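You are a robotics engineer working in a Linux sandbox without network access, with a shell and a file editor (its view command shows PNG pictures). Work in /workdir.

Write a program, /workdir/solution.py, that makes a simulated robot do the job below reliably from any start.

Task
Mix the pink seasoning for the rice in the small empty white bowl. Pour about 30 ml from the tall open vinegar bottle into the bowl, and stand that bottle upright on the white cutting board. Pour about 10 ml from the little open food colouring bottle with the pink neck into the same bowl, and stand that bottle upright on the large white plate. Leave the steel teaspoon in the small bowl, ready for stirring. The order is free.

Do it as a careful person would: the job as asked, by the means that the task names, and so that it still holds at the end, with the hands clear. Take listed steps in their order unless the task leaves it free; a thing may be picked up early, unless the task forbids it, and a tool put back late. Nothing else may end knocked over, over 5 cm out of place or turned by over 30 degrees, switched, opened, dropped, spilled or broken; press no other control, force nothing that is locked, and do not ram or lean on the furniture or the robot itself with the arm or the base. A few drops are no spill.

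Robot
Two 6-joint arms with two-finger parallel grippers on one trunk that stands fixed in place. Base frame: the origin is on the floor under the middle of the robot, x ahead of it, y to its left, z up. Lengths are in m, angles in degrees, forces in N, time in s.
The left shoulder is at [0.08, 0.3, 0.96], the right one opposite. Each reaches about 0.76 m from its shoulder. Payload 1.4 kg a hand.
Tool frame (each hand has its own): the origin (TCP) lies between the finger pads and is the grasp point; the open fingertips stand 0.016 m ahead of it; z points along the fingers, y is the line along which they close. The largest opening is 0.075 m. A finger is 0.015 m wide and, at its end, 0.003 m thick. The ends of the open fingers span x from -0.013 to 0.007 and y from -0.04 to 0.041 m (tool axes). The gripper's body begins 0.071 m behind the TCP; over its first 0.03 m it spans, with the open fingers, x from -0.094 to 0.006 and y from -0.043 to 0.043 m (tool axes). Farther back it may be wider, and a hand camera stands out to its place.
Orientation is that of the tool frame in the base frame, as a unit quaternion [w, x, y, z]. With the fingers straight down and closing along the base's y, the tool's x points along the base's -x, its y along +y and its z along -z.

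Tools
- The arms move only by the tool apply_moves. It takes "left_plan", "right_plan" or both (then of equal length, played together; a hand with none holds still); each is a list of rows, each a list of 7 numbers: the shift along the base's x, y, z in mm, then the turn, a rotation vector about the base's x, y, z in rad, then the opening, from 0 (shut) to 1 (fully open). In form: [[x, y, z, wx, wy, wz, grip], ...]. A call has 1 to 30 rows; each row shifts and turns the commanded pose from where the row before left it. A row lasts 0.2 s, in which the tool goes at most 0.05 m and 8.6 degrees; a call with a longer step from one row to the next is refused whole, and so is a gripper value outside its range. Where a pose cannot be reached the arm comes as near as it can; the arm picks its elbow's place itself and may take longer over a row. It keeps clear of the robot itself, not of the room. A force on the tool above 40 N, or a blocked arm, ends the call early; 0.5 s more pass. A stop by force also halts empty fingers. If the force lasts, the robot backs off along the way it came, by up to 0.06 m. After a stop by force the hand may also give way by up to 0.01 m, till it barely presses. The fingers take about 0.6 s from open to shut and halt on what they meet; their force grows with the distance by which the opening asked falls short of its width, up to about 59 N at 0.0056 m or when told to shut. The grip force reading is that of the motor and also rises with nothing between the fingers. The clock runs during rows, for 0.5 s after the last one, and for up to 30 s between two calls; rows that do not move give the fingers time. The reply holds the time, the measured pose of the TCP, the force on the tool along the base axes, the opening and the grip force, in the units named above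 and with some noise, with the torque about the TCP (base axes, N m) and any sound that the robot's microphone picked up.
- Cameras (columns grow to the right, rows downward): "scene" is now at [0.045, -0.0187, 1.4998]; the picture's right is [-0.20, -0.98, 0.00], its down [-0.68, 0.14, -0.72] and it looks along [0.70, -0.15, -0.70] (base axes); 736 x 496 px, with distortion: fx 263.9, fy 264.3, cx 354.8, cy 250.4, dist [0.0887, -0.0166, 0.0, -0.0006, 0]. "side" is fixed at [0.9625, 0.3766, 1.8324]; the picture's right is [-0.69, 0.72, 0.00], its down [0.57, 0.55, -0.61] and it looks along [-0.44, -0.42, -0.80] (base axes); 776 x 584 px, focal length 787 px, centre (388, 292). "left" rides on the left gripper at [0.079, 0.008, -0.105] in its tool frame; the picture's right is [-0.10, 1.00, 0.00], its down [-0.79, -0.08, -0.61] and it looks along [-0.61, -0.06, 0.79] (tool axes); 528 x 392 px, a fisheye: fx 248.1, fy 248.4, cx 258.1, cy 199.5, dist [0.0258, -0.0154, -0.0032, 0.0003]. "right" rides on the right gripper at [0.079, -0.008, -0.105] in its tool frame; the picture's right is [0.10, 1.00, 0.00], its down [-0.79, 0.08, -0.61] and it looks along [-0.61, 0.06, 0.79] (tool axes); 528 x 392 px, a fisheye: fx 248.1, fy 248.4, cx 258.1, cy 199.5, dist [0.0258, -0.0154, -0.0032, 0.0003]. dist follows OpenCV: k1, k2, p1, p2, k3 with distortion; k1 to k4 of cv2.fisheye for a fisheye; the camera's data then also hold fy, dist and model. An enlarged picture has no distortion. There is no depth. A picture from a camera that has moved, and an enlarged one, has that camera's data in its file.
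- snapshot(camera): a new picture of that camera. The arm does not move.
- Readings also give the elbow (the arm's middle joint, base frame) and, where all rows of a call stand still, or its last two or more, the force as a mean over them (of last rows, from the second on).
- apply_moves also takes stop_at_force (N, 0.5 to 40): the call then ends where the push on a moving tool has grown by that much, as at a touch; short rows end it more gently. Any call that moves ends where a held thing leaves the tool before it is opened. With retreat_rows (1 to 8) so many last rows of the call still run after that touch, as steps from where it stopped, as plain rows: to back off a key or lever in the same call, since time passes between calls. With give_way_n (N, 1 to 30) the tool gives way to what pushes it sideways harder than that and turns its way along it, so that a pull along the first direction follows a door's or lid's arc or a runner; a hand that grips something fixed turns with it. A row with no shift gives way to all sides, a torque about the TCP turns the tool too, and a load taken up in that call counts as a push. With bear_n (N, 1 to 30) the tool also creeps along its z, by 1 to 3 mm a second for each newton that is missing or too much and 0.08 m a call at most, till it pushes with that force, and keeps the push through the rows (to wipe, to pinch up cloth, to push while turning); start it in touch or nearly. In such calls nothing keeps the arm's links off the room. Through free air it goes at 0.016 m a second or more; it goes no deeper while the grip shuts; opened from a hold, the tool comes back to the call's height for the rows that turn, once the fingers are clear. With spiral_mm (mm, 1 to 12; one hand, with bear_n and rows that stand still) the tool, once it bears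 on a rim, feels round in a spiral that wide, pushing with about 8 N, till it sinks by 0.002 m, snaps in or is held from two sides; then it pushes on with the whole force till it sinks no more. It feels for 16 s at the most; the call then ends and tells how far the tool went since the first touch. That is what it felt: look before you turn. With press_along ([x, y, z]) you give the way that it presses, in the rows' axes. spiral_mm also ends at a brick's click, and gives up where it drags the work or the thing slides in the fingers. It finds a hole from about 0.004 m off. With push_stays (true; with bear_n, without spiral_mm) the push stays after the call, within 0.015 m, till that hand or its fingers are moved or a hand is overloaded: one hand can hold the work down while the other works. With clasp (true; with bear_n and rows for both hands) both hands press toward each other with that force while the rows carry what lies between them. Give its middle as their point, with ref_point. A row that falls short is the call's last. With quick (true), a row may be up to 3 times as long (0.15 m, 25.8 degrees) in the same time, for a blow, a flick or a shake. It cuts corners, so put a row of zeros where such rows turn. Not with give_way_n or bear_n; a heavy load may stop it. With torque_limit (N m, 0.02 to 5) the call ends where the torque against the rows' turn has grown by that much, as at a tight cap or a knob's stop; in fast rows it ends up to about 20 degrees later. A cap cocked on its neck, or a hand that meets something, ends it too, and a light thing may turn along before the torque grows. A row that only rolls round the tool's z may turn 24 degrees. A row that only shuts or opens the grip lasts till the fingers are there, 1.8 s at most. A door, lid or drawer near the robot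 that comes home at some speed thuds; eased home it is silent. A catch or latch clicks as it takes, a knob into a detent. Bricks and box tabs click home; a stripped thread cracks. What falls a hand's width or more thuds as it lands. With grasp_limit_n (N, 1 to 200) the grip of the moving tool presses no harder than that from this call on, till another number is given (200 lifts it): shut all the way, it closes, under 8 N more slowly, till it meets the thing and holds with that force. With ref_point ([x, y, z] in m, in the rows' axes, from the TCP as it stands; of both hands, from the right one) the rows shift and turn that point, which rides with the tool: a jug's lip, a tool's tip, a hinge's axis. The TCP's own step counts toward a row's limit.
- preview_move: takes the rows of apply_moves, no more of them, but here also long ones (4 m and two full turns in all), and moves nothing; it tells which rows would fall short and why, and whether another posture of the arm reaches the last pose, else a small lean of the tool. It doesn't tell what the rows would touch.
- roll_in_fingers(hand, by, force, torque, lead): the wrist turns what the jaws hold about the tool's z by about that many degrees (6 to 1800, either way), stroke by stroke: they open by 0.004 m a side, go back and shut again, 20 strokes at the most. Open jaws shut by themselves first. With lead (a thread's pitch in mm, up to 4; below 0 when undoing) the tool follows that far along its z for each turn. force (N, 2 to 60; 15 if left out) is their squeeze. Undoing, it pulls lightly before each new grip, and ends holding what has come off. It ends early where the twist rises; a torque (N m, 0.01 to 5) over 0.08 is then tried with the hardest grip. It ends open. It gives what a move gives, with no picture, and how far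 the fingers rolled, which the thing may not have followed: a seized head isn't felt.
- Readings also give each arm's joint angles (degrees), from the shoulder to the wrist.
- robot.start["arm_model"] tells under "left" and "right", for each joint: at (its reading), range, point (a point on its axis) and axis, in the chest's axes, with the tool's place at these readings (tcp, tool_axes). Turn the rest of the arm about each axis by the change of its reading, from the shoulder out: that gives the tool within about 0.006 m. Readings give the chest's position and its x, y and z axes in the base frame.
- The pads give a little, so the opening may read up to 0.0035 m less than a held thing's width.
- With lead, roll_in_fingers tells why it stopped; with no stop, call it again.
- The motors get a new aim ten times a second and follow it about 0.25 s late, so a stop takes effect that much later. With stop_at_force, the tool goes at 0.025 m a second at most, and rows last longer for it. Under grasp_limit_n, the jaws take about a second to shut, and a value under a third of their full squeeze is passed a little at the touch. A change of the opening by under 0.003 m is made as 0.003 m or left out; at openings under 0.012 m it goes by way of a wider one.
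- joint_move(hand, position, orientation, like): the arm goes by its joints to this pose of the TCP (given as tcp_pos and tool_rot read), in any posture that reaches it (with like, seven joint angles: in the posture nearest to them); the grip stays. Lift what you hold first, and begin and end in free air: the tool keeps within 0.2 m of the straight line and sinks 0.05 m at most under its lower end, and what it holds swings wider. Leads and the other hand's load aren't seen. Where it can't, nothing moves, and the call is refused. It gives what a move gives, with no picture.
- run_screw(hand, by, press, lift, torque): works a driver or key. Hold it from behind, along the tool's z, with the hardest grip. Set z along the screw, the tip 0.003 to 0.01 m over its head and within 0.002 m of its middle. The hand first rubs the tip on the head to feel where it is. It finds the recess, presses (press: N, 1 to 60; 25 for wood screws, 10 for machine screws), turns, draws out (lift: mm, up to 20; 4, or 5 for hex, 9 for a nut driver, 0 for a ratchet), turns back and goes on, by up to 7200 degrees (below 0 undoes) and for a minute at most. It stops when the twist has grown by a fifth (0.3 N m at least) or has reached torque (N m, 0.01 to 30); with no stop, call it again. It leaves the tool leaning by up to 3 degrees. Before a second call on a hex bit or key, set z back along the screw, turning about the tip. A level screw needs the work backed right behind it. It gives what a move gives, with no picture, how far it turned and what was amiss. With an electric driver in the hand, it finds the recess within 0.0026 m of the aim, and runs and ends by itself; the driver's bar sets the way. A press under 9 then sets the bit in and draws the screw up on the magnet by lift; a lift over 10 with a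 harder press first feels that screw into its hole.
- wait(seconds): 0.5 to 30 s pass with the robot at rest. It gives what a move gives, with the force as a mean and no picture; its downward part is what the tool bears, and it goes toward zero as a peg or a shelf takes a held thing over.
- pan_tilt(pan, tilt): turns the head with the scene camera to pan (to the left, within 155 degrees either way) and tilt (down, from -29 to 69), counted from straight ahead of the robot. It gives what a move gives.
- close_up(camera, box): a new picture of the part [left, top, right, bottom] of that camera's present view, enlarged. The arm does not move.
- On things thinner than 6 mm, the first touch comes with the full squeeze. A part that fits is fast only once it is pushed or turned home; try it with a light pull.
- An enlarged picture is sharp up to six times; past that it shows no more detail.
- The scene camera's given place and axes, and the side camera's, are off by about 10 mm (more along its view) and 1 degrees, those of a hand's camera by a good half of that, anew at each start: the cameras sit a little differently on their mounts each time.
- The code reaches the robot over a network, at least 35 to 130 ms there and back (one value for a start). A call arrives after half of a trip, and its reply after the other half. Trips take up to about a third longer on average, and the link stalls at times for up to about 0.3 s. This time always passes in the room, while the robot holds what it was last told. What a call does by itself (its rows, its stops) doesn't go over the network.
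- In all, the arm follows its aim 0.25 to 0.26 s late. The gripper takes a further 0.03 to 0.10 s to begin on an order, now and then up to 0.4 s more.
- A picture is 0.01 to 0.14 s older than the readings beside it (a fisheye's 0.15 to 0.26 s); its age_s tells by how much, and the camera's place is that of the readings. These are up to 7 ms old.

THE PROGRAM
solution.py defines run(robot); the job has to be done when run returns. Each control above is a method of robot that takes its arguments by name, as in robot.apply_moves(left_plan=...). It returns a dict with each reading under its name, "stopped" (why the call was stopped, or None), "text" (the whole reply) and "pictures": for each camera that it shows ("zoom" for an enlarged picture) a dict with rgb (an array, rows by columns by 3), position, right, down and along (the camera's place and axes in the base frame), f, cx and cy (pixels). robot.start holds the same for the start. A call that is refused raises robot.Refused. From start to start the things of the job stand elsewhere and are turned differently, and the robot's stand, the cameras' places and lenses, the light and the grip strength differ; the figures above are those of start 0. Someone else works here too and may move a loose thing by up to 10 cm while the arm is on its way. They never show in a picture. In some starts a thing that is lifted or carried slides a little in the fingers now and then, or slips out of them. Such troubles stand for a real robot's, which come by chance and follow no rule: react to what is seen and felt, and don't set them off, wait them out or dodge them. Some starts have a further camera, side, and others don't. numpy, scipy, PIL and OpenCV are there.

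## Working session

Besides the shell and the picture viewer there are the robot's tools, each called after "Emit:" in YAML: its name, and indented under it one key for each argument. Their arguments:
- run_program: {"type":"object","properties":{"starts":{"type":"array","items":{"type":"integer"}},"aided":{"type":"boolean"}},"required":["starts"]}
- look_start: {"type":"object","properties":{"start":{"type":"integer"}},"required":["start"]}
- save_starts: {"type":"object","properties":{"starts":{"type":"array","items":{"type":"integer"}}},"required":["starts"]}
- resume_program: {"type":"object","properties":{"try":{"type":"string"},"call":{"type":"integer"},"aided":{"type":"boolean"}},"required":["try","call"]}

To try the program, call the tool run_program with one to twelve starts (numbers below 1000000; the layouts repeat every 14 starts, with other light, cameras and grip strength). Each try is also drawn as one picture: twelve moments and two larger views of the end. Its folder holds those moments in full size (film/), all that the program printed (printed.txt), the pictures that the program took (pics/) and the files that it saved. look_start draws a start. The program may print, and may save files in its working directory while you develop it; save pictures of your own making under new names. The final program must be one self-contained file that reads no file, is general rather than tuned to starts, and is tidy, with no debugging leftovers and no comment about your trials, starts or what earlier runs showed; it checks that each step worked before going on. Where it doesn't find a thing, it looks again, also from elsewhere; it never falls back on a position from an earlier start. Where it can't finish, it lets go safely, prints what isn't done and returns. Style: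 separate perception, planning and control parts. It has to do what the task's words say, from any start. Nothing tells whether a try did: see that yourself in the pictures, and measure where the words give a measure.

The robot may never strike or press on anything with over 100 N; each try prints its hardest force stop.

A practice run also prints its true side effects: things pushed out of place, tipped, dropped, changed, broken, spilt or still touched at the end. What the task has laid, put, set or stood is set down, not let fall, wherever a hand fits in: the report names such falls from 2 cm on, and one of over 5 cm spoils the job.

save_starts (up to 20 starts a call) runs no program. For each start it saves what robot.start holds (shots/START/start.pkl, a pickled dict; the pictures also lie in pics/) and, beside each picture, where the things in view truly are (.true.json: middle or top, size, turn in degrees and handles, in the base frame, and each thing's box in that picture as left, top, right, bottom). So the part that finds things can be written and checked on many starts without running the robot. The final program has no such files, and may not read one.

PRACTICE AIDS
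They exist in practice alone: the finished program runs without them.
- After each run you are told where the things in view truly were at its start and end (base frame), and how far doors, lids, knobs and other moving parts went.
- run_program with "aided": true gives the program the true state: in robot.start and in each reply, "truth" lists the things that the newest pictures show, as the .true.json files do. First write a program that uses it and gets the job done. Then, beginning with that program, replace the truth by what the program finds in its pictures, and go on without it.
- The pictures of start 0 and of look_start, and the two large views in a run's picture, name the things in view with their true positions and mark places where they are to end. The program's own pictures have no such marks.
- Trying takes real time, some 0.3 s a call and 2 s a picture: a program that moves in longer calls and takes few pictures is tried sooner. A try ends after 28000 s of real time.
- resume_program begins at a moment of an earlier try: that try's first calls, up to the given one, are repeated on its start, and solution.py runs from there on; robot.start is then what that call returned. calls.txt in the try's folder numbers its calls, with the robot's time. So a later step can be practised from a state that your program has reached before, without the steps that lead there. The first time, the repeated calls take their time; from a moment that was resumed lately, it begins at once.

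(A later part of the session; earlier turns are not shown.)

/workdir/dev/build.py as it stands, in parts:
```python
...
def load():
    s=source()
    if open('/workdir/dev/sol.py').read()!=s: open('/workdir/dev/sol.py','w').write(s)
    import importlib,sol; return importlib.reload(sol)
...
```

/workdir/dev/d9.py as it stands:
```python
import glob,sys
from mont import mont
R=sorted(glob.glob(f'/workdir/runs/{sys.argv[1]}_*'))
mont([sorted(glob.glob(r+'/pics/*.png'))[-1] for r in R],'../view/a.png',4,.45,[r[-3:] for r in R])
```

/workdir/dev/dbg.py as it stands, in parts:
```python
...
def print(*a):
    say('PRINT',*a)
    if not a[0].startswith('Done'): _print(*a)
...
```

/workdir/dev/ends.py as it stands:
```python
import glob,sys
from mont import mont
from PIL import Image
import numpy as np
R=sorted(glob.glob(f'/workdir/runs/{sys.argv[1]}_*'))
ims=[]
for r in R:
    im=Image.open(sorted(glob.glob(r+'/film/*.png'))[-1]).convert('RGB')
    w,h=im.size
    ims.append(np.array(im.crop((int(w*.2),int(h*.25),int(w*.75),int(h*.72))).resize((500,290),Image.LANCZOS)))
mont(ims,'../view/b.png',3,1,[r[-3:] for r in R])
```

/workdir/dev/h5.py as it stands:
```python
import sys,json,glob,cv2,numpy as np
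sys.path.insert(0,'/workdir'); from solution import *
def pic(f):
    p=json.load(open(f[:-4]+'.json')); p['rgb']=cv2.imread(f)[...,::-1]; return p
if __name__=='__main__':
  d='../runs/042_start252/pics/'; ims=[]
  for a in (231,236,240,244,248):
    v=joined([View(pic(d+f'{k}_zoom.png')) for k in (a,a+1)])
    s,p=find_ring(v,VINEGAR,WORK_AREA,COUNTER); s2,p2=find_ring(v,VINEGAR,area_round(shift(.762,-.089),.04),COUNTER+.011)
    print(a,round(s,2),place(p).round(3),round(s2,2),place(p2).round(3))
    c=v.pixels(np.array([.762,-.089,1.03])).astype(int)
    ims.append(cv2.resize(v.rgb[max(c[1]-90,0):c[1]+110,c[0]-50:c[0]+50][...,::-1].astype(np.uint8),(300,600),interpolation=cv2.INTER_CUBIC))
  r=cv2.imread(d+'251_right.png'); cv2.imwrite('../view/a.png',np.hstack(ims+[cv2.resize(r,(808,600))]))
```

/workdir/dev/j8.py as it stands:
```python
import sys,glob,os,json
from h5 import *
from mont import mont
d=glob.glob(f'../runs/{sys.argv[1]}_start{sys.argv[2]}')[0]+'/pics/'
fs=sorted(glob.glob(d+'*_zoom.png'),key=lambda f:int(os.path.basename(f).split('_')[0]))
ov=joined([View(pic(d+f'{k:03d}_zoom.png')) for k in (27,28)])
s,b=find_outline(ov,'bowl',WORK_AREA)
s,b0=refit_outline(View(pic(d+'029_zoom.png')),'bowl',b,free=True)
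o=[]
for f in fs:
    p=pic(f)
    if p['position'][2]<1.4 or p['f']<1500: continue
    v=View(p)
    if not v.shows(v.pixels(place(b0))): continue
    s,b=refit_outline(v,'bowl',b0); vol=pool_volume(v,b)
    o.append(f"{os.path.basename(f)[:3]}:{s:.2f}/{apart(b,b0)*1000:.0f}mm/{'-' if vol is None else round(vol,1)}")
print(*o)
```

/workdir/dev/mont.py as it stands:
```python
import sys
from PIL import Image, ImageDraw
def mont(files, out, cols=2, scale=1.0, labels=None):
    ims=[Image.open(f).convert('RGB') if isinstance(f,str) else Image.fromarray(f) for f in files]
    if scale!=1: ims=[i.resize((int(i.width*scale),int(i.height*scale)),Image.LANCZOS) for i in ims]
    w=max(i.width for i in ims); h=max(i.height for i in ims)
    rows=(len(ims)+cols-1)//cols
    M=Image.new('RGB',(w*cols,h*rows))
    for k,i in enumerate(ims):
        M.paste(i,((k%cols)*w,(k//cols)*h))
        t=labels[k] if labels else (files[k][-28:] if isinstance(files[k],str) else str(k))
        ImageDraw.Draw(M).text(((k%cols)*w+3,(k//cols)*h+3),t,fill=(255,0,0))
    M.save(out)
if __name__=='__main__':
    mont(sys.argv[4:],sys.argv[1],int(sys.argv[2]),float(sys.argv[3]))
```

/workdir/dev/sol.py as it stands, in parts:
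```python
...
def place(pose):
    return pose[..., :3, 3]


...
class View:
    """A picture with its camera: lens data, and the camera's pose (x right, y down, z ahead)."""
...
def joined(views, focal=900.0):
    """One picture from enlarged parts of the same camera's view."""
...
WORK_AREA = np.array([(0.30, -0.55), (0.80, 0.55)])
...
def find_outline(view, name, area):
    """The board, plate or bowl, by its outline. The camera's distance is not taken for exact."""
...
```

Emit:
run_program:
  starts: [345,346,347,348,349,350,351,352,353,354,355,356]

```text
start 345: the program ran to its end; ended at 380 s after 234 calls; force stops 0; side effects: none; picture: runs/073_start345/film.png
truly, at the start (base frame, m): rice vinegar bottle middle [0.558, -0.1, 0.999], turned 16.0 degrees; small rice bowl middle [0.519, 0.055, 0.93], turned 121.0 degrees; board top [0.765, 0.03, 0.911], turned -88.0 degrees; food colouring bottle middle [0.391, 0.064, 0.943], turned -163.0 degrees; serving plate top [0.52, 0.27, 0.906], turned -90.0 degrees; teaspoon middle [0.418, -0.108, 0.907], turned 81.0 degrees; serving plate middle [0.52, 0.27, 0.91], turned -90.0 degrees; vinegar cap middle [0.5, -0.35, 0.908], turned -90.0 degrees; right unit drawer middle [0.577, -0.25, 0.78], slid to 0.0 (shut 0.0, open 0.475); colouring cap middle [0.6, 0.38, 0.908], turned -90.0 degrees; right middle cupboard door middle [0.379, 0.226, 0.51], turned to 0.0 degrees (shut 0.0, open 108.0)
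truly, at the end (base frame, m): rice vinegar bottle middle [0.706, -0.065, 1.01], turned -20.0 degrees; small rice bowl middle [0.519, 0.055, 0.93], turned 121.0 degrees; board top [0.765, 0.03, 0.911], turned -88.0 degrees; food colouring bottle middle [0.528, 0.273, 0.949], turned -136.0 degrees; serving plate top [0.52, 0.27, 0.906], turned -90.0 degrees; teaspoon middle [0.532, 0.024, 0.949], turned 109.0 degrees
truly, parts that move: right unit drawer slides from 0 (shut) to 475 (open) mm: 0 at the start, 0 to 0 on the way, 0 at the end; right middle cupboard door turns from 0 (shut) to 108 (open) degrees: 0 at the start, 0 to 0 on the way, 0 at the end
Done: 10.7 of 10 ml colouring poured
Done: colouring bottle on the plate
Done: 28.7 of 30 ml vinegar poured
Done: vinegar bottle on the board
Done: spoon in the bowl
Done: 41.1 ml of the mix kept in the bowl

start 346: the program ran to its end; ended at 522 s after 325 calls; force stops 0; side effects: none; picture: runs/073_start346/film.png
truly, at the start (base frame, m): rice vinegar bottle middle [0.528, -0.256, 0.999], turned -111.0 degrees; small rice bowl middle [0.6, -0.107, 0.93], turned 179.0 degrees; board top [0.815, -0.02, 0.911], turned -88.0 degrees; food colouring bottle middle [0.512, 0.001, 0.943], turned 116.0 degrees; serving plate top [0.464, 0.208, 0.906], turned -1.0 degrees; teaspoon middle [0.441, -0.05, 0.907], turned 101.0 degrees; serving plate middle [0.464, 0.208, 0.91], turned -1.0 degrees; vinegar cap middle [0.55, -0.4, 0.908], turned -90.0 degrees; right unit drawer middle [0.627, -0.3, 0.78], slid to 0.0 (shut 0.0, open 0.475); colouring cap middle [0.65, 0.33, 0.908], turned -90.0 degrees; right middle cupboard door middle [0.429, 0.176, 0.51], turned to 0.0 degrees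 (shut 0.0, open 108.0)
truly, at the end (base frame, m): rice vinegar bottle middle [0.748, 0.098, 1.01], turned -58.0 degrees; small rice bowl middle [0.6, -0.107, 0.93], turned 179.0 degrees; board top [0.815, -0.02, 0.911], turned -89.0 degrees; food colouring bottle middle [0.466, 0.197, 0.949], turned 155.0 degrees; serving plate top [0.464, 0.208, 0.906], turned -1.0 degrees; teaspoon middle [0.598, -0.144, 0.95], turned 108.0 degrees
truly, parts that move: right unit drawer slides from 0 (shut) to 475 (open) mm: 0 at the start, 0 to 0 on the way, 0 at the end; right middle cupboard door turns from 0 (shut) to 108 (open) degrees: 0 at the start, 0 to 0 on the way, 0 at the end; lunch box catch turns from 0 (shut) to 100 (open) degrees: 0 at the start, 0 to 0 on the way, 0 at the end
Trying again: the colouring is not quite where it was expected
Trying again: the bowl is not seen where it was
Trying again: the bowl is not in clear view
Done: 12.2 of 10 ml colouring poured
Done: colouring bottle on the plate
Done: 29.4 of 30 ml vinegar poured
Done: vinegar bottle on the board
Done: spoon in the bowl
Done: 44.8 ml of the mix kept in the bowl

start 347: the program ran to its end; ended at 426 s after 253 calls; force stops 0; side effects: none; picture: runs/073_start347/film.png
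truly, at the start (base frame, m): rice vinegar bottle middle [0.574, -0.292, 0.999], turned 67.0 degrees; small rice bowl middle [0.528, 0.059, 0.93], turned 39.0 degrees; board top [0.765, 0.08, 0.911], turned -88.0 degrees; food colouring bottle middle [0.383, 0.19, 0.943], turned -17.0 degrees; serving plate top [0.52, 0.32, 0.906], turned -90.0 degrees; teaspoon middle [0.39, 0.041, 0.907], turned 111.0 degrees; vinegar cap middle [0.5, -0.3, 0.908], turned -90.0 degrees; serving plate middle [0.52, 0.32, 0.91], turned -90.0 degrees; right unit drawer middle [0.577, -0.2, 0.78], slid to 0.0 (shut 0.0, open 0.475); colouring cap middle [0.6, 0.43, 0.908], turned -90.0 degrees; right middle cupboard door middle [0.379, 0.276, 0.51], turned to 0.0 degrees (shut 0.0, open 108.0)
truly, at the end (base frame, m): rice vinegar bottle middle [0.706, -0.025, 1.01], turned 112.0 degrees; small rice bowl middle [0.528, 0.059, 0.93], turned 39.0 degrees; board top [0.765, 0.08, 0.911], turned -89.0 degrees; food colouring bottle middle [0.523, 0.316, 0.949], turned -2.0 degrees; serving plate top [0.52, 0.32, 0.906], turned -90.0 degrees; teaspoon middle [0.549, 0.033, 0.949], turned 143.0 degrees
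truly, parts that move: right unit drawer slides from 0 (shut) to 475 (open) mm: 0 at the start, 0 to 0 on the way, 0 at the end; right middle cupboard door turns from 0 (shut) to 108 (open) degrees: 0 at the start, 0 to 0 on the way, 0 at the end; lunch box catch turns from 0 (shut) to 100 (open) degrees: 0 at the start, 0 to 0 on the way, 0 at the end; lunch box lid turns from 0 (shut) to 105 (open) degrees: -0 at the start, -0 to -0 on the way, -0 at the end
Trying again: the vinegar is not quite where it was expected
Done: 10.0 of 10 ml colouring poured
Done: colouring bottle on the plate
Done: 30.5 of 30 ml vinegar poured
Done: vinegar bottle on the board
Done: spoon in the bowl
Done: 41.4 ml of the mix kept in the bowl

start 348: the program ran to its end; ended at 417 s after 257 calls; force stops 0; side effects: none; picture: runs/073_start348/film.png
truly, at the start (base frame, m): rice vinegar bottle middle [0.55, -0.15, 0.999], turned 102.0 degrees; small rice bowl middle [0.595, -0.03, 0.93], turned 105.0 degrees; board top [0.815, -0.02, 0.911], turned -88.0 degrees; food colouring bottle middle [0.473, 0.054, 0.943], turned 7.0 degrees; serving plate top [0.487, 0.229, 0.906], turned -104.0 degrees; teaspoon middle [0.409, -0.114, 0.907], turned 89.0 degrees; serving plate middle [0.487, 0.229, 0.91], turned -104.0 degrees; vinegar cap middle [0.55, -0.4, 0.908], turned -90.0 degrees; right unit drawer middle [0.627, -0.3, 0.78], slid to 0.0 (shut 0.0, open 0.475); colouring cap middle [0.65, 0.33, 0.908], turned -90.0 degrees; right middle cupboard door middle [0.429, 0.176, 0.51], turned to 0.0 degrees (shut 0.0, open 108.0)
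truly, at the end (base frame, m): rice vinegar bottle middle [0.74, -0.14, 1.01], turned 69.0 degrees; small rice bowl middle [0.595, -0.03, 0.93], turned 106.0 degrees; board top [0.815, -0.02, 0.911], turned -88.0 degrees; food colouring bottle middle [0.495, 0.227, 0.949], turned 34.0 degrees; serving plate top [0.487, 0.229, 0.906], turned -104.0 degrees; teaspoon middle [0.627, -0.039, 0.949], turned 176.0 degrees
truly, parts that move: right unit drawer slides from 0 (shut) to 475 (open) mm: 0 at the start, 0 to 0 on the way, 0 at the end; right middle cupboard door turns from 0 (shut) to 108 (open) degrees: 0 at the start, 0 to 0 on the way, 0 at the end; lunch box catch turns from 0 (shut) to 100 (open) degrees: 0 at the start, 0 to 0 on the way, 0 at the end
Done: 10.0 of 10 ml colouring poured
Done: colouring bottle on the plate
Done: 30.7 of 30 ml vinegar poured
Done: vinegar bottle on the board
Done: spoon in the bowl
Done: 42.2 ml of the mix kept in the bowl

start 349: the program ran to its end; ended at 434 s after 257 calls; force stops 0; side effects: none; picture: runs/073_start349/film.png
truly, at the start (base frame, m): rice vinegar bottle middle [0.384, -0.239, 0.999], turned 55.0 degrees; small rice bowl middle [0.527, -0.084, 0.93], turned -21.0 degrees; board top [0.765, 0.03, 0.911], turned -88.0 degrees; food colouring bottle middle [0.574, 0.077, 0.943], turned 134.0 degrees; serving plate top [0.52, 0.27, 0.906], turned -90.0 degrees; teaspoon middle [0.392, -0.083, 0.907], turned 90.0 degrees; vinegar cap middle [0.5, -0.35, 0.908], turned -90.0 degrees; serving plate middle [0.52, 0.27, 0.91], turned -90.0 degrees; colouring cap middle [0.6, 0.38, 0.908], turned -90.0 degrees; right unit drawer middle [0.577, -0.25, 0.78], slid to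 0.0 (shut 0.0, open 0.475); right middle cupboard door middle [0.379, 0.226, 0.51], turned to 0.0 degrees (shut 0.0, open 108.0)
truly, at the end (base frame, m): rice vinegar bottle middle [0.702, 0.056, 1.01], turned 92.0 degrees; small rice bowl middle [0.527, -0.084, 0.93], turned -21.0 degrees; board top [0.765, 0.03, 0.911], turned -89.0 degrees; food colouring bottle middle [0.522, 0.26, 0.949], turned 141.0 degrees; serving plate top [0.52, 0.27, 0.906], turned -90.0 degrees; teaspoon middle [0.533, -0.119, 0.949], turned 118.0 degrees
truly, parts that move: right unit drawer slides from 0 (shut) to 475 (open) mm: 0 at the start, 0 to 0 on the way, 0 at the end; right middle cupboard door turns from 0 (shut) to 108 (open) degrees: 0 at the start, 0 to 0 on the way, 0 at the end; lunch box catch turns from 0 (shut) to 100 (open) degrees: 0 at the start, 0 to 0 on the way, 0 at the end
Done: 9.3 of 10 ml colouring poured
Done: colouring bottle on the plate
Done: 28.3 of 30 ml vinegar poured
Done: vinegar bottle on the board
Done: spoon in the bowl
Done: 40.1 ml of the mix kept in the bowl

start 350: the program ran to its end; ended at 387 s after 241 calls; force stops 0; side effects: none; picture: runs/073_start350/film.png
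truly, at the start (base frame, m): rice vinegar bottle middle [0.629, -0.229, 0.999], turned -92.0 degrees; small rice bowl middle [0.502, -0.042, 0.93], turned 126.0 degrees; board top [0.815, -0.02, 0.911], turned -88.0 degrees; food colouring bottle middle [0.62, -0.039, 0.943], turned -17.0 degrees; serving plate top [0.57, 0.22, 0.906], turned -90.0 degrees; teaspoon middle [0.452, -0.214, 0.907], turned -162.0 degrees; vinegar cap middle [0.55, -0.4, 0.908], turned -90.0 degrees; serving plate middle [0.57, 0.22, 0.91], turned -90.0 degrees; right unit drawer middle [0.627, -0.3, 0.78], slid to 0.0 (shut 0.0, open 0.475); colouring cap middle [0.65, 0.33, 0.908], turned -90.0 degrees; right middle cupboard door middle [0.429, 0.176, 0.51], turned to 0.0 degrees (shut 0.0, open 108.0)
truly, at the end (base frame, m): rice vinegar bottle middle [0.761, -0.12, 1.01], turned -95.0 degrees; small rice bowl middle [0.502, -0.042, 0.93], turned 126.0 degrees; board top [0.815, -0.02, 0.911], turned -89.0 degrees; food colouring bottle middle [0.577, 0.216, 0.949], turned 8.0 degrees; serving plate top [0.57, 0.22, 0.906], turned -90.0 degrees; teaspoon middle [0.533, -0.032, 0.949], turned -150.0 degrees; vinegar cap middle [0.55, -0.4, 0.908], turned -90.0 degrees
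truly, parts that move: right unit drawer slides from 0 (shut) to 475 (open) mm: 0 at the start, 0 to 0 on the way, 0 at the end; right middle cupboard door turns from 0 (shut) to 108 (open) degrees: 0 at the start, 0 to 0 on the way, 0 at the end; lunch box catch turns from 0 (shut) to 100 (open) degrees: 0 at the start, 0 to 0 on the way, 0 at the end
Done: 10.8 of 10 ml colouring poured
Done: colouring bottle on the plate
Done: 31.3 of 30 ml vinegar poured
Done: vinegar bottle on the board
Done: spoon in the bowl
Done: 43.2 ml of the mix kept in the bowl

start 351: the program ran to its end; ended at 432 s after 263 calls; force stops 0; side effects: none; picture: runs/073_start351/film.png
truly, at the start (base frame, m): rice vinegar bottle middle [0.526, -0.28, 0.999], turned 117.0 degrees; small rice bowl middle [0.552, -0.116, 0.93], turned 173.0 degrees; board top [0.765, -0.07, 0.911], turned -88.0 degrees; food colouring bottle middle [0.42, 0.016, 0.943], turned 169.0 degrees; serving plate top [0.435, 0.205, 0.906], turned 89.0 degrees; teaspoon middle [0.379, -0.257, 0.907], turned 92.0 degrees; serving plate middle [0.435, 0.205, 0.91], turned 89.0 degrees; vinegar cap middle [0.5, -0.45, 0.908], turned -90.0 degrees; right unit drawer middle [0.577, -0.35, 0.78], slid to 0.0 (shut 0.0, open 0.475); colouring cap middle [0.6, 0.28, 0.908], turned -90.0 degrees; left middle cupboard door middle [0.379, 0.574, 0.51], turned to 0.0 degrees (shut 0.0, open 108.0)
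truly, at the end (base frame, m): rice vinegar bottle middle [0.695, -0.177, 1.01], turned 96.0 degrees; small rice bowl middle [0.552, -0.116, 0.93], turned 173.0 degrees; board top [0.765, -0.07, 0.911], turned -88.0 degrees; food colouring bottle middle [0.429, 0.19, 0.949], turned 179.0 degrees; serving plate top [0.435, 0.205, 0.906], turned 89.0 degrees; teaspoon middle [0.585, -0.109, 0.949], turned -176.0 degrees; vinegar cap middle [0.5, -0.45, 0.908], turned -90.0 degrees
truly, parts that move: right unit drawer slides from 0 (shut) to 475 (open) mm: 0 at the start, 0 to 0 on the way, 0 at the end; left middle cupboard door turns from 0 (shut) to 108 (open) degrees: 0 at the start, 0 to 0 on the way, 0 at the end; lunch box catch turns from 0 (shut) to 100 (open) degrees: 0 at the start, 0 to 0 on the way, 0 at the end
Done: 8.7 of 10 ml colouring poured
Done: colouring bottle on the plate
Done: 30.4 of 30 ml vinegar poured
Done: vinegar bottle on the board
Done: spoon in the bowl
Done: 41.5 ml of the mix kept in the bowl

start 352: the program ran to its end; ended at 401 s after 251 calls; force stops 0; side effects: none; picture: runs/073_start352/film.png
truly, at the start (base frame, m): rice vinegar bottle middle [0.568, -0.224, 0.999], turned -75.0 degrees; small rice bowl middle [0.529, -0.008, 0.93], turned -125.0 degrees; board top [0.765, 0.03, 0.911], turned -88.0 degrees; food colouring bottle middle [0.482, 0.126, 0.943], turned 71.0 degrees; serving plate top [0.52, 0.27, 0.906], turned -90.0 degrees; teaspoon middle [0.372, 0.066, 0.907], turned -75.0 degrees; serving plate middle [0.52, 0.27, 0.91], turned -90.0 degrees; vinegar cap middle [0.5, -0.35, 0.908], turned -90.0 degrees; right unit drawer middle [0.577, -0.25, 0.78], slid to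 0.0 (shut 0.0, open 0.475); colouring cap middle [0.6, 0.38, 0.908], turned -90.0 degrees; right middle cupboard door middle [0.379, 0.226, 0.51], turned to 0.0 degrees (shut 0.0, open 108.0)
truly, at the end (base frame, m): rice vinegar bottle middle [0.713, -0.072, 1.01], turned -55.0 degrees; small rice bowl middle [0.529, -0.008, 0.93], turned -125.0 degrees; board top [0.765, 0.03, 0.911], turned -89.0 degrees; food colouring bottle middle [0.529, 0.273, 0.949], turned 106.0 degrees; serving plate top [0.52, 0.27, 0.906], turned -90.0 degrees; teaspoon middle [0.553, 0.026, 0.952], turned -100.0 degrees
truly, parts that move: right unit drawer slides from 0 (shut) to 475 (open) mm: 0 at the start, 0 to 0 on the way, 0 at the end; right middle cupboard door turns from 0 (shut) to 108 (open) degrees: 0 at the start, 0 to 0 on the way, 0 at the end; lunch box catch turns from 0 (shut) to 100 (open) degrees: 0 at the start, 0 to 0 on the way, 0 at the end; lunch box lid turns from 0 (shut) to 105 (open) degrees: -0 at the start, -0 to -0 on the way, -0 at the end
Done: 10.4 of 10 ml colouring poured
Done: colouring bottle on the plate
Done: 30.3 of 30 ml vinegar poured
Done: vinegar bottle on the board
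Done: spoon in the bowl
Done: 42.8 ml of the mix kept in the bowl

start 353: the program ran to its end; ended at 461 s after 265 calls; force stops 0; side effects: none; picture: runs/073_start353/film.png
truly, at the start (base frame, m): rice vinegar bottle middle [0.547, -0.33, 0.999], turned -12.0 degrees; small rice bowl middle [0.524, -0.128, 0.93], turned 158.0 degrees; board top [0.765, -0.02, 0.911], turned -88.0 degrees; food colouring bottle middle [0.546, 0.04, 0.943], turned -7.0 degrees; serving plate top [0.445, 0.232, 0.906], turned 112.0 degrees; teaspoon middle [0.418, -0.164, 0.907], turned -89.0 degrees; serving plate middle [0.445, 0.232, 0.91], turned 112.0 degrees; vinegar cap middle [0.5, -0.4, 0.908], turned -90.0 degrees; right unit drawer middle [0.577, -0.3, 0.78], slid to 0.0 (shut 0.0, open 0.475); colouring cap middle [0.6, 0.33, 0.908], turned -90.0 degrees; right middle cupboard door middle [0.379, 0.176, 0.51], turned to 0.0 degrees (shut 0.0, open 108.0)
truly, at the end (base frame, m): rice vinegar bottle middle [0.716, -0.119, 1.01], turned 25.0 degrees; small rice bowl middle [0.524, -0.128, 0.93], turned 158.0 degrees; board top [0.765, -0.02, 0.911], turned -89.0 degrees; food colouring bottle middle [0.437, 0.22, 0.949], turned 23.0 degrees; serving plate top [0.445, 0.232, 0.906], turned 112.0 degrees; teaspoon middle [0.558, -0.124, 0.949], turned -158.0 degrees; vinegar cap middle [0.5, -0.4, 0.908], turned -90.0 degrees
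truly, parts that move: right unit drawer slides from 0 (shut) to 475 (open) mm: 0 at the start, 0 to 0 on the way, 0 at the end; right middle cupboard door turns from 0 (shut) to 108 (open) degrees: 0 at the start, 0 to 0 on the way, 0 at the end; lunch box catch turns from 0 (shut) to 100 (open) degrees: 0 at the start, 0 to 0 on the way, 0 at the end
Trying again: the colouring is not quite where it was expected
Done: 9.2 of 10 ml colouring poured
Done: colouring bottle on the plate
Done: 33.1 of 30 ml vinegar poured
Done: vinegar bottle on the board
Done: spoon in the bowl
Done: 43.6 ml of the mix kept in the bowl

start 354: the program ran to its end; ended at 370 s after 222 calls; force stops 0; side effects: none; picture: runs/073_start354/film.png
truly, at the start (base frame, m): rice vinegar bottle middle [0.692, -0.32, 0.999], turned 90.0 degrees; small rice bowl middle [0.57, -0.035, 0.93], turned 4.0 degrees; board top [0.815, -0.02, 0.911], turned -88.0 degrees; food colouring bottle middle [0.425, 0.054, 0.943], turned 75.0 degrees; serving plate top [0.487, 0.273, 0.906], turned -20.0 degrees; teaspoon middle [0.507, -0.195, 0.907], turned -1.0 degrees; serving plate middle [0.487, 0.273, 0.91], turned -20.0 degrees; vinegar cap middle [0.55, -0.4, 0.908], turned -90.0 degrees; right unit drawer middle [0.627, -0.3, 0.78], slid to 0.0 (shut 0.0, open 0.475); colouring cap middle [0.65, 0.33, 0.908], turned -90.0 degrees; right middle cupboard door middle [0.429, 0.176, 0.51], turned to 0.0 degrees (shut 0.0, open 108.0)
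truly, at the end (base frame, m): rice vinegar bottle middle [0.761, -0.128, 1.01], turned 114.0 degrees; small rice bowl middle [0.57, -0.035, 0.93], turned 4.0 degrees; board top [0.815, -0.02, 0.911], turned -89.0 degrees; food colouring bottle middle [0.5, 0.268, 0.949], turned 96.0 degrees; serving plate top [0.487, 0.273, 0.906], turned -20.0 degrees; teaspoon middle [0.577, -0.067, 0.949], turned 95.0 degrees
truly, parts that move: right unit drawer slides from 0 (shut) to 475 (open) mm: 0 at the start, 0 to 0 on the way, 0 at the end; right middle cupboard door turns from 0 (shut) to 108 (open) degrees: 0 at the start, 0 to 0 on the way, 0 at the end; lunch box catch turns from 0 (shut) to 100 (open) degrees: 0 at the start, 0 to 0 on the way, 0 at the end; lunch box lid turns from 0 (shut) to 105 (open) degrees: -0 at the start, -0 to -0 on the way, -0 at the end
Done: 8.5 of 10 ml colouring poured
Done: colouring bottle on the plate
Done: 27.0 of 30 ml vinegar poured
Done: vinegar bottle on the board
Done: spoon in the bowl
Done: 36.2 ml of the mix kept in the bowl

start 355: the program ran to its end; ended at 404 s after 245 calls; force stops 0; side effects: none; picture: runs/073_start355/film.png
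truly, at the start (base frame, m): rice vinegar bottle middle [0.44, -0.271, 0.999], turned 11.0 degrees; small rice bowl middle [0.537, -0.008, 0.93], turned -87.0 degrees; board top [0.765, 0.03, 0.911], turned -88.0 degrees; food colouring bottle middle [0.579, 0.129, 0.943], turned 61.0 degrees; serving plate top [0.52, 0.27, 0.906], turned -90.0 degrees; teaspoon middle [0.393, -0.082, 0.907], turned -143.0 degrees; vinegar cap middle [0.5, -0.35, 0.908], turned -90.0 degrees; serving plate middle [0.52, 0.27, 0.91], turned -90.0 degrees; colouring cap middle [0.6, 0.38, 0.908], turned -90.0 degrees; right unit drawer middle [0.577, -0.25, 0.78], slid to 0.0 (shut 0.0, open 0.475); right middle cupboard door middle [0.379, 0.226, 0.51], turned to 0.0 degrees (shut 0.0, open 108.0)
truly, at the end (base frame, m): rice vinegar bottle middle [0.716, 0.08, 1.01], turned 41.0 degrees; small rice bowl middle [0.537, -0.008, 0.93], turned -87.0 degrees; board top [0.765, 0.03, 0.911], turned -88.0 degrees; food colouring bottle middle [0.527, 0.274, 0.949], turned 71.0 degrees; serving plate top [0.52, 0.27, 0.906], turned -90.0 degrees; teaspoon middle [0.567, 0.009, 0.95], turned -144.0 degrees
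truly, parts that move: right unit drawer slides from 0 (shut) to 475 (open) mm: 0 at the start, 0 to 0 on the way, 0 at the end; right middle cupboard door turns from 0 (shut) to 108 (open) degrees: 0 at the start, 0 to 0 on the way, 0 at the end
Done: 9.5 of 10 ml colouring poured
Done: colouring bottle on the plate
Done: 30.1 of 30 ml vinegar poured
Done: vinegar bottle on the board
Done: spoon in the bowl
Done: 41.0 ml of the mix kept in the bowl

start 356: the program ran to its end; ended at 449 s after 265 calls; force stops 0; side effects: none; picture: runs/073_start356/film.png
truly, at the start (base frame, m): rice vinegar bottle middle [0.582, -0.207, 0.999], turned -82.0 degrees; small rice bowl middle [0.521, -0.063, 0.93], turned 21.0 degrees; board top [0.765, 0.03, 0.911], turned -88.0 degrees; food colouring bottle middle [0.563, 0.077, 0.943], turned -152.0 degrees; serving plate top [0.428, 0.366, 0.906], turned 75.0 degrees; teaspoon middle [0.385, 0.074, 0.907], turned 97.0 degrees; vinegar cap middle [0.5, -0.35, 0.908], turned -90.0 degrees; serving plate middle [0.428, 0.366, 0.91], turned 75.0 degrees; right unit drawer middle [0.577, -0.25, 0.78], slid to 0.0 (shut 0.0, open 0.475); colouring cap middle [0.6, 0.38, 0.908], turned -90.0 degrees
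truly, at the end (base frame, m): rice vinegar bottle middle [0.706, -0.067, 1.01], turned -64.0 degrees; small rice bowl middle [0.521, -0.063, 0.93], turned 21.0 degrees; board top [0.765, 0.03, 0.911], turned -88.0 degrees; food colouring bottle middle [0.431, 0.36, 0.949], turned -97.0 degrees; serving plate top [0.428, 0.366, 0.906], turned 75.0 degrees; teaspoon middle [0.548, -0.099, 0.953], turned 128.0 degrees; serving plate middle [0.428, 0.366, 0.91], turned 75.0 degrees
truly, parts that move: right unit drawer slides from 0 (shut) to 475 (open) mm: 0 at the start, 0 to 0 on the way, 0 at the end; lunch box catch turns from 0 (shut) to 100 (open) degrees: 0 at the start, 0 to 0 on the way, 0 at the end; lunch box lid turns from 0 (shut) to 105 (open) degrees: -0 at the start, -0 to -0 on the way, -0 at the end
Trying again: the spoon has gone from under the hand
Done: 9.3 of 10 ml colouring poured
Done: colouring bottle on the plate
Done: 26.5 of 30 ml vinegar poured
Done: vinegar bottle on the board
Done: spoon in the bowl
Done: 37.6 ml of the mix kept in the bowl
```

```bash
cd /workdir/dev; python3 d9.py 073; python3 ends.py 073; python3 j8.py 073 346; python3 j8.py 073 354;  ls ../runs/073_start356/pics | grep png | tail -32 | tr '\n' ' '
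```

```text
029:0.93/0mm/0.0 031:0.90/0mm/0.0 046:0.93/0mm/0.0 048:0.91/0mm/0.0 071:0.35/2mm/0.0 077:0.92/0mm/0.0 079:0.93/0mm/0.0 080:0.92/0mm/0.0 084:0.87/0mm/0.0 092:0.86/0mm/0.0 097:0.81/0mm/0.0 102:0.88/0mm/0.0 107:0.87/0mm/0.0 112:0.84/0mm/2.6 114:0.84/0mm/2.5 119:0.89/0mm/5.5 121:0.89/0mm/5.3 126:0.88/1mm/8.5 128:0.88/0mm/8.0 133:0.89/0mm/12.5 135:0.85/0mm/12.4 161:0.93/0mm/12.2 164:0.93/0mm/12.6 165:0.92/0mm/13.0 168:0.95/0mm/13.3 170:0.93/0mm/12.4 172:0.93/0mm/12.1 196:0.91/0mm/12.1 198:0.89/0mm/12.1 205:0.89/0mm/10.2 207:0.89/0mm/12.7 211:0.89/0mm/12.6 213:0.93/0mm/12.5 218:0.89/0mm/12.1 222:0.89/0mm/12.5 227:0.88/0mm/13.2 231:0.89/0mm/20.8 233:0.89/0mm/22.4 238:0.88/0mm/25.4 240:0.88/0mm/26.0 244:0.89/0mm/33.9 246:0.89/0mm/33.5 251:0.93/1mm/42.7 253:0.91/1mm/43.0 270:0.89/0mm/42.3 271:0.93/0mm/43.3 273:0.90/0mm/41.4 313:0.91/0mm/42.3 314:0.93/0mm/41.8 316:0.94/0mm/42.4 355:0.92/0mm/42.1 365:0.91/0mm/44.4 366:0.89/0mm/44.3
029:0.98/0mm/0.0 031:0.98/0mm/0.0 053:0.98/0mm/0.0 056:0.82/0mm/0.0 063:0.77/0mm/0.0 068:0.81/0mm/0.0 073:0.78/0mm/2.6 075:0.82/0mm/2.3 081:0.80/0mm/5.1 083:0.83/0mm/5.3 088:0.76/0mm/6.3 093:0.74/0mm/8.6 095:0.77/0mm/8.9 115:0.98/0mm/8.3 116:0.98/0mm/8.2 119:0.98/0mm/8.3 121:0.98/0mm/8.3 123:0.98/0mm/8.4 145:0.98/0mm/8.2 148:0.98/0mm/8.2 155:0.92/0mm/7.0 157:0.92/0mm/8.0 162:0.92/0mm/6.9 164:0.93/0mm/8.3 168:0.91/0mm/9.5 173:0.92/0mm/21.9 175:0.90/0mm/21.9 180:0.94/0mm/29.5 182:0.89/0mm/29.6 186:0.93/0mm/35.6 188:0.91/0mm/35.1 207:0.98/0mm/35.0 208:0.98/0mm/35.2 246:0.83/0mm/35.1 254:0.98/0mm/36.3 256:0.98/0mm/36.4
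211_zoom.png 213_zoom.png 214_right.png 218_zoom.png 220_zoom.png 221_right.png 224_zoom.png 225_right.png 230_right.png 234_zoom.png 235_zoom.png 236_zoom.png 237_zoom.png 238_zoom.png 239_zoom.png 240_zoom.png 242_zoom.png 248_zoom.png 253_left.png 256_zoom.png 257_zoom.png 258_zoom.png 259_zoom.png 265_zoom.png 269_left.png 278_zoom.png 282_left.png 291_zoom.png 299_zoom.png 300_zoom.png 301_zoom.png 302_zoom.png 
```

View /workdir/view/a.png

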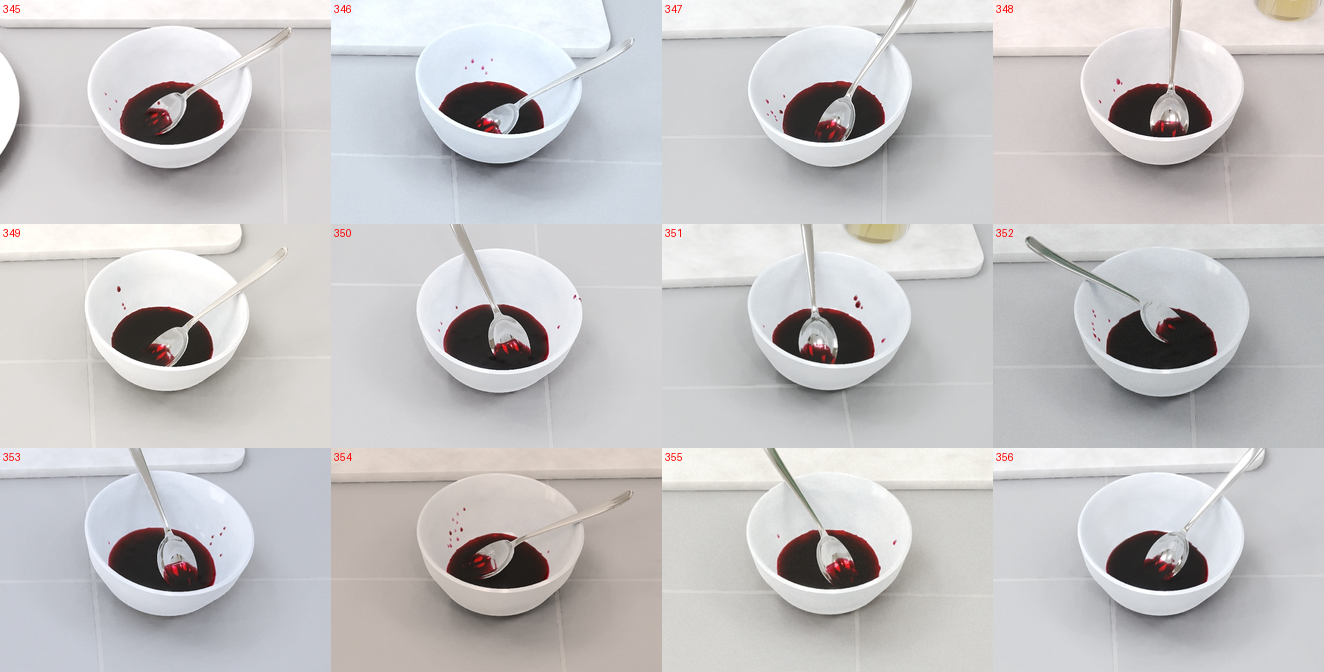

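View /workdir/view/b.png

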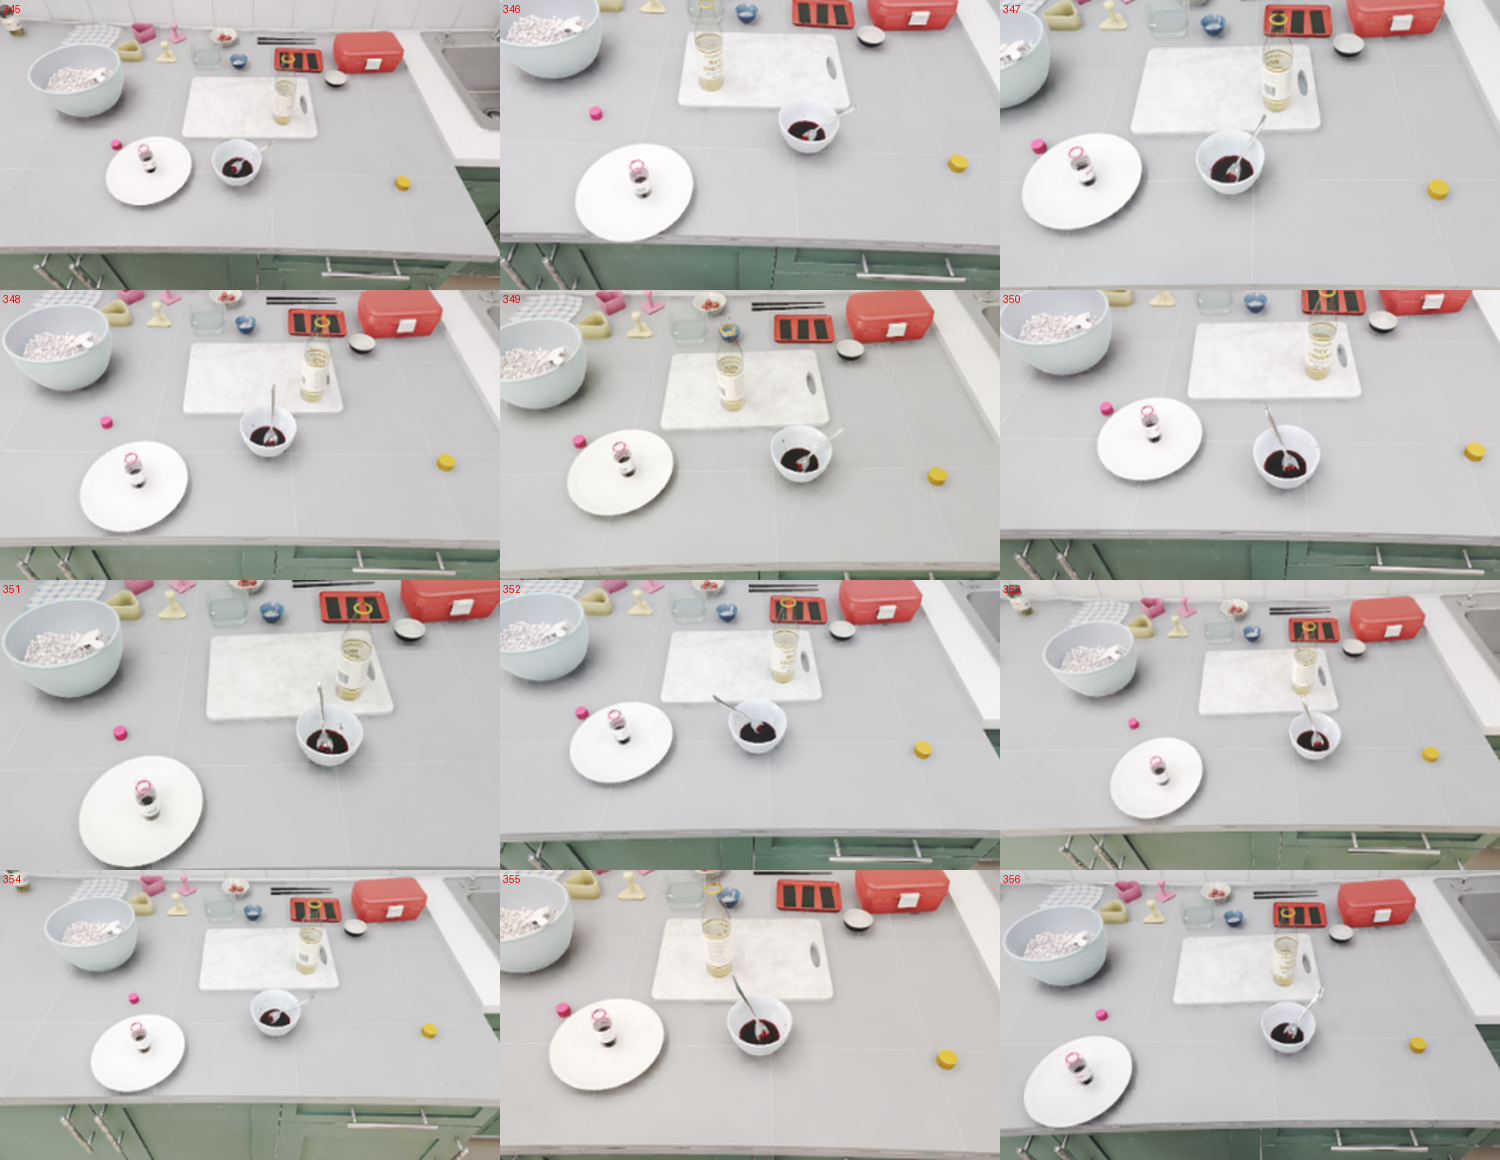

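```bash
cd /workdir/dev; cat > n7.py <<'E'
from h5 import *
import os
from mont import mont
d='../runs/073_start346/pics/'
fs=sorted(glob.glob(d+'*_zoom.png'))
ov=[f for f in fs if (lambda p:p['position'][2]>1.4 and p['f']<1500)(json.load(open(f[:-4]+'.json')))]
ks=[int(os.path.basename(f)[:3]) for f in ov]; print(ks)
for k in ks:
    if k+1 in ks and k<180 and k-1 not in ks[:0]:
        v=joined([View(pic(d+f'{j:03d}_zoom.png')) for j in (k,k+1)])
        s,b=find_outline(v,'bowl',WORK_AREA); print(k,round(s,2),place(b).round(3))
mont([d+f for f in ('071_zoom.png','077_zoom.png','079_zoom.png','080_zoom.png')]+['../runs/073_start356/pics/'+f for f in ('248_zoom.png','253_left.png')],'../view/a.png',3,.6)
E
python3 n7.py
```

```text
[27, 28, 38, 39, 44, 45, 75, 76, 149, 150, 153, 154, 162, 163, 166, 167, 178, 179, 268, 269, 300, 311, 312, 317, 318, 319, 320, 363, 364]
27 0.81 [ 0.616 -0.098  0.9  ]
38 0.45 [ 0.572 -0.22   0.9  ]
44 0.8 [ 0.615 -0.098  0.9  ]
75 0.77 [ 0.615 -0.098  0.9  ]
149 0.47 [0.789 0.425 0.9  ]
153 0.85 [ 0.602 -0.091  0.9  ]
162 0.79 [ 0.615 -0.098  0.9  ]
166 0.8 [ 0.615 -0.098  0.9  ]
178 0.81 [ 0.615 -0.098  0.9  ]
```

View /workdir/view/a.png

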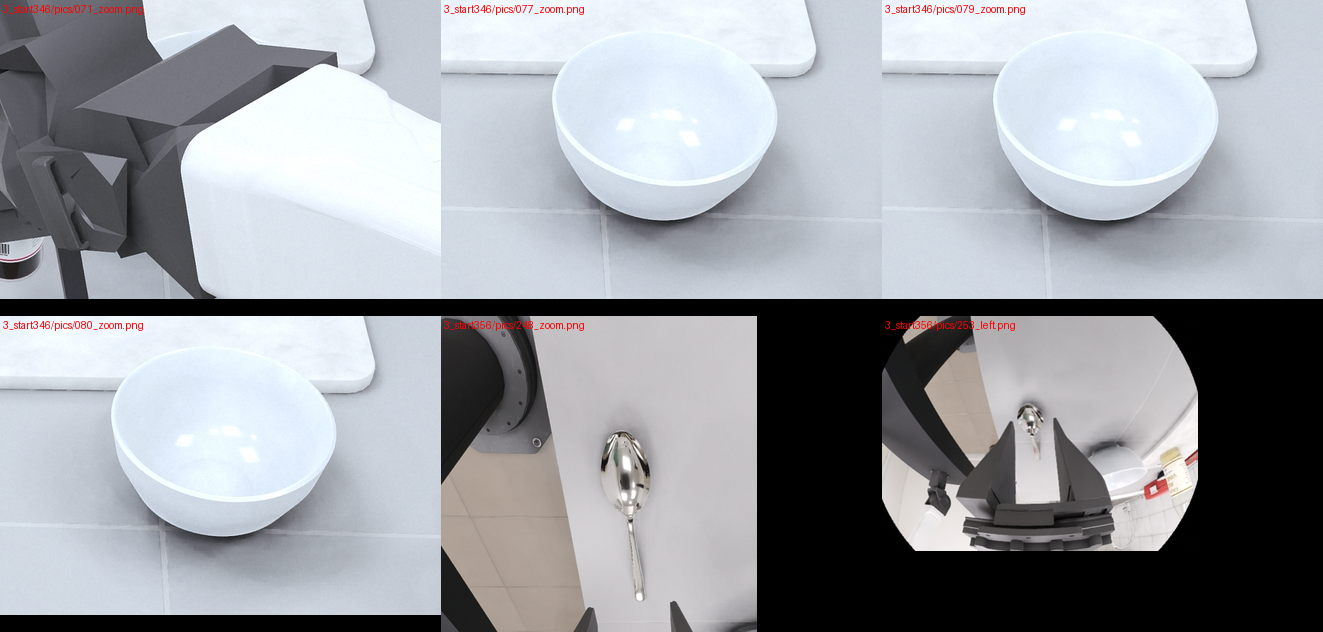

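Emit:
run_program:
  starts: [344,298,303]

```text
start 344: the program ran to its end; ended at 450 s after 283 calls; force stops 0; side effects: none; picture: runs/074_start344/film.png
truly, at the start (base frame, m): rice vinegar bottle middle [0.44, -0.178, 0.999], turned -157.0 degrees; small rice bowl middle [0.524, -0.049, 0.93], turned 66.0 degrees; board top [0.765, 0.03, 0.911], turned -88.0 degrees; food colouring bottle middle [0.584, 0.116, 0.943], turned 26.0 degrees; serving plate top [0.468, 0.379, 0.906], turned -95.0 degrees; teaspoon middle [0.41, -0.05, 0.907], turned -90.0 degrees; vinegar cap middle [0.5, -0.35, 0.908], turned -90.0 degrees; serving plate middle [0.468, 0.379, 0.91], turned -95.0 degrees; right unit drawer middle [0.577, -0.25, 0.78], slid to 0.0 (shut 0.0, open 0.475); colouring cap middle [0.6, 0.38, 0.908], turned -90.0 degrees; right middle cupboard door middle [0.379, 0.226, 0.51], turned to 0.0 degrees (shut 0.0, open 108.0)
truly, at the end (base frame, m): rice vinegar bottle middle [0.714, 0.089, 1.01], turned -135.0 degrees; small rice bowl middle [0.524, -0.049, 0.93], turned 66.0 degrees; board top [0.765, 0.03, 0.911], turned -89.0 degrees; food colouring bottle middle [0.475, 0.374, 0.949], turned 55.0 degrees; serving plate top [0.468, 0.379, 0.906], turned -95.0 degrees; teaspoon middle [0.538, -0.015, 0.95], turned -97.0 degrees; serving plate middle [0.468, 0.379, 0.91], turned -95.0 degrees
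truly, parts that move: right unit drawer slides from 0 (shut) to 475 (open) mm: 0 at the start, 0 to 0 on the way, 0 at the end; right middle cupboard door turns from 0 (shut) to 108 (open) degrees: 0 at the start, 0 to 0 on the way, 0 at the end
Trying again: the spoon has gone from under the hand
Done: 9.6 of 10 ml colouring poured
Done: colouring bottle on the plate
Done: 27.3 of 30 ml vinegar poured
Done: vinegar bottle on the board
Done: spoon in the bowl
Done: 39.2 ml of the mix kept in the bowl

start 298: the program ran to its end; ended at 528 s after 330 calls; force stops 0; side effects: none; picture: runs/074_start298/film.png
truly, at the start (base frame, m): rice vinegar bottle middle [0.692, -0.32, 0.999], turned 90.0 degrees; small rice bowl middle [0.57, -0.035, 0.93], turned 4.0 degrees; board top [0.815, -0.02, 0.911], turned -88.0 degrees; food colouring bottle middle [0.425, 0.054, 0.943], turned 75.0 degrees; serving plate top [0.487, 0.273, 0.906], turned -20.0 degrees; teaspoon middle [0.507, -0.195, 0.907], turned -1.0 degrees; serving plate middle [0.487, 0.273, 0.91], turned -20.0 degrees; vinegar cap middle [0.55, -0.4, 0.908], turned -90.0 degrees; right unit drawer middle [0.627, -0.3, 0.78], slid to 0.0 (shut 0.0, open 0.475); colouring cap middle [0.65, 0.33, 0.908], turned -90.0 degrees; right middle cupboard door middle [0.429, 0.176, 0.51], turned to 0.0 degrees (shut 0.0, open 108.0)
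truly, at the end (base frame, m): rice vinegar bottle middle [0.747, -0.122, 1.01], turned 118.0 degrees; small rice bowl middle [0.57, -0.035, 0.93], turned 4.0 degrees; board top [0.815, -0.02, 0.911], turned -89.0 degrees; food colouring bottle middle [0.495, 0.27, 0.949], turned 105.0 degrees; serving plate top [0.487, 0.273, 0.906], turned -20.0 degrees; teaspoon middle [0.545, -0.002, 0.951], turned -28.0 degrees
truly, parts that move: right unit drawer slides from 0 (shut) to 475 (open) mm: 0 at the start, 0 to 0 on the way, 0 at the end; right middle cupboard door turns from 0 (shut) to 108 (open) degrees: 0 at the start, 0 to 0 on the way, 0 at the end; lunch box catch turns from 0 (shut) to 100 (open) degrees: 0 at the start, 0 to 0 on the way, 0 at the end; lunch box lid turns from 0 (shut) to 105 (open) degrees: -0 at the start, -0 to -0 on the way, -0 at the end
Done: 9.9 of 10 ml colouring poured
Done: colouring bottle on the plate
Done: 28.3 of 30 ml vinegar poured
Done: vinegar bottle on the board
Done: spoon in the bowl
Done: 39.3 ml of the mix kept in the bowl

start 303: the program ran to its end; ended at 368 s after 241 calls; force stops 0; side effects: none; picture: runs/074_start303/film.png
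truly, at the start (base frame, m): rice vinegar bottle middle [0.558, -0.1, 0.999], turned 16.0 degrees; small rice bowl middle [0.519, 0.055, 0.93], turned 121.0 degrees; board top [0.765, 0.03, 0.911], turned -88.0 degrees; food colouring bottle middle [0.391, 0.064, 0.943], turned -163.0 degrees; serving plate top [0.52, 0.27, 0.906], turned -90.0 degrees; teaspoon middle [0.418, -0.108, 0.907], turned 81.0 degrees; serving plate middle [0.52, 0.27, 0.91], turned -90.0 degrees; vinegar cap middle [0.5, -0.35, 0.908], turned -90.0 degrees; right unit drawer middle [0.577, -0.25, 0.78], slid to 0.0 (shut 0.0, open 0.475); colouring cap middle [0.6, 0.38, 0.908], turned -90.0 degrees; right middle cupboard door middle [0.379, 0.226, 0.51], turned to 0.0 degrees (shut 0.0, open 108.0)
truly, at the end (base frame, m): rice vinegar bottle middle [0.715, -0.053, 1.01], turned -18.0 degrees; small rice bowl middle [0.519, 0.055, 0.93], turned 121.0 degrees; board top [0.765, 0.03, 0.911], turned -88.0 degrees; food colouring bottle middle [0.531, 0.266, 0.949], turned -142.0 degrees; serving plate top [0.52, 0.27, 0.906], turned -90.0 degrees; teaspoon middle [0.531, 0.02, 0.95], turned 107.0 degrees
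truly, parts that move: right unit drawer slides from 0 (shut) to 475 (open) mm: 0 at the start, 0 to 0 on the way, 0 at the end; right middle cupboard door turns from 0 (shut) to 108 (open) degrees: 0 at the start, 0 to 0 on the way, 0 at the end
Done: 10.3 of 10 ml colouring poured
Done: colouring bottle on the plate
Done: 32.4 of 30 ml vinegar poured
Done: vinegar bottle on the board
Done: spoon in the bowl
Done: 43.5 ml of the mix kept in the bowl
```

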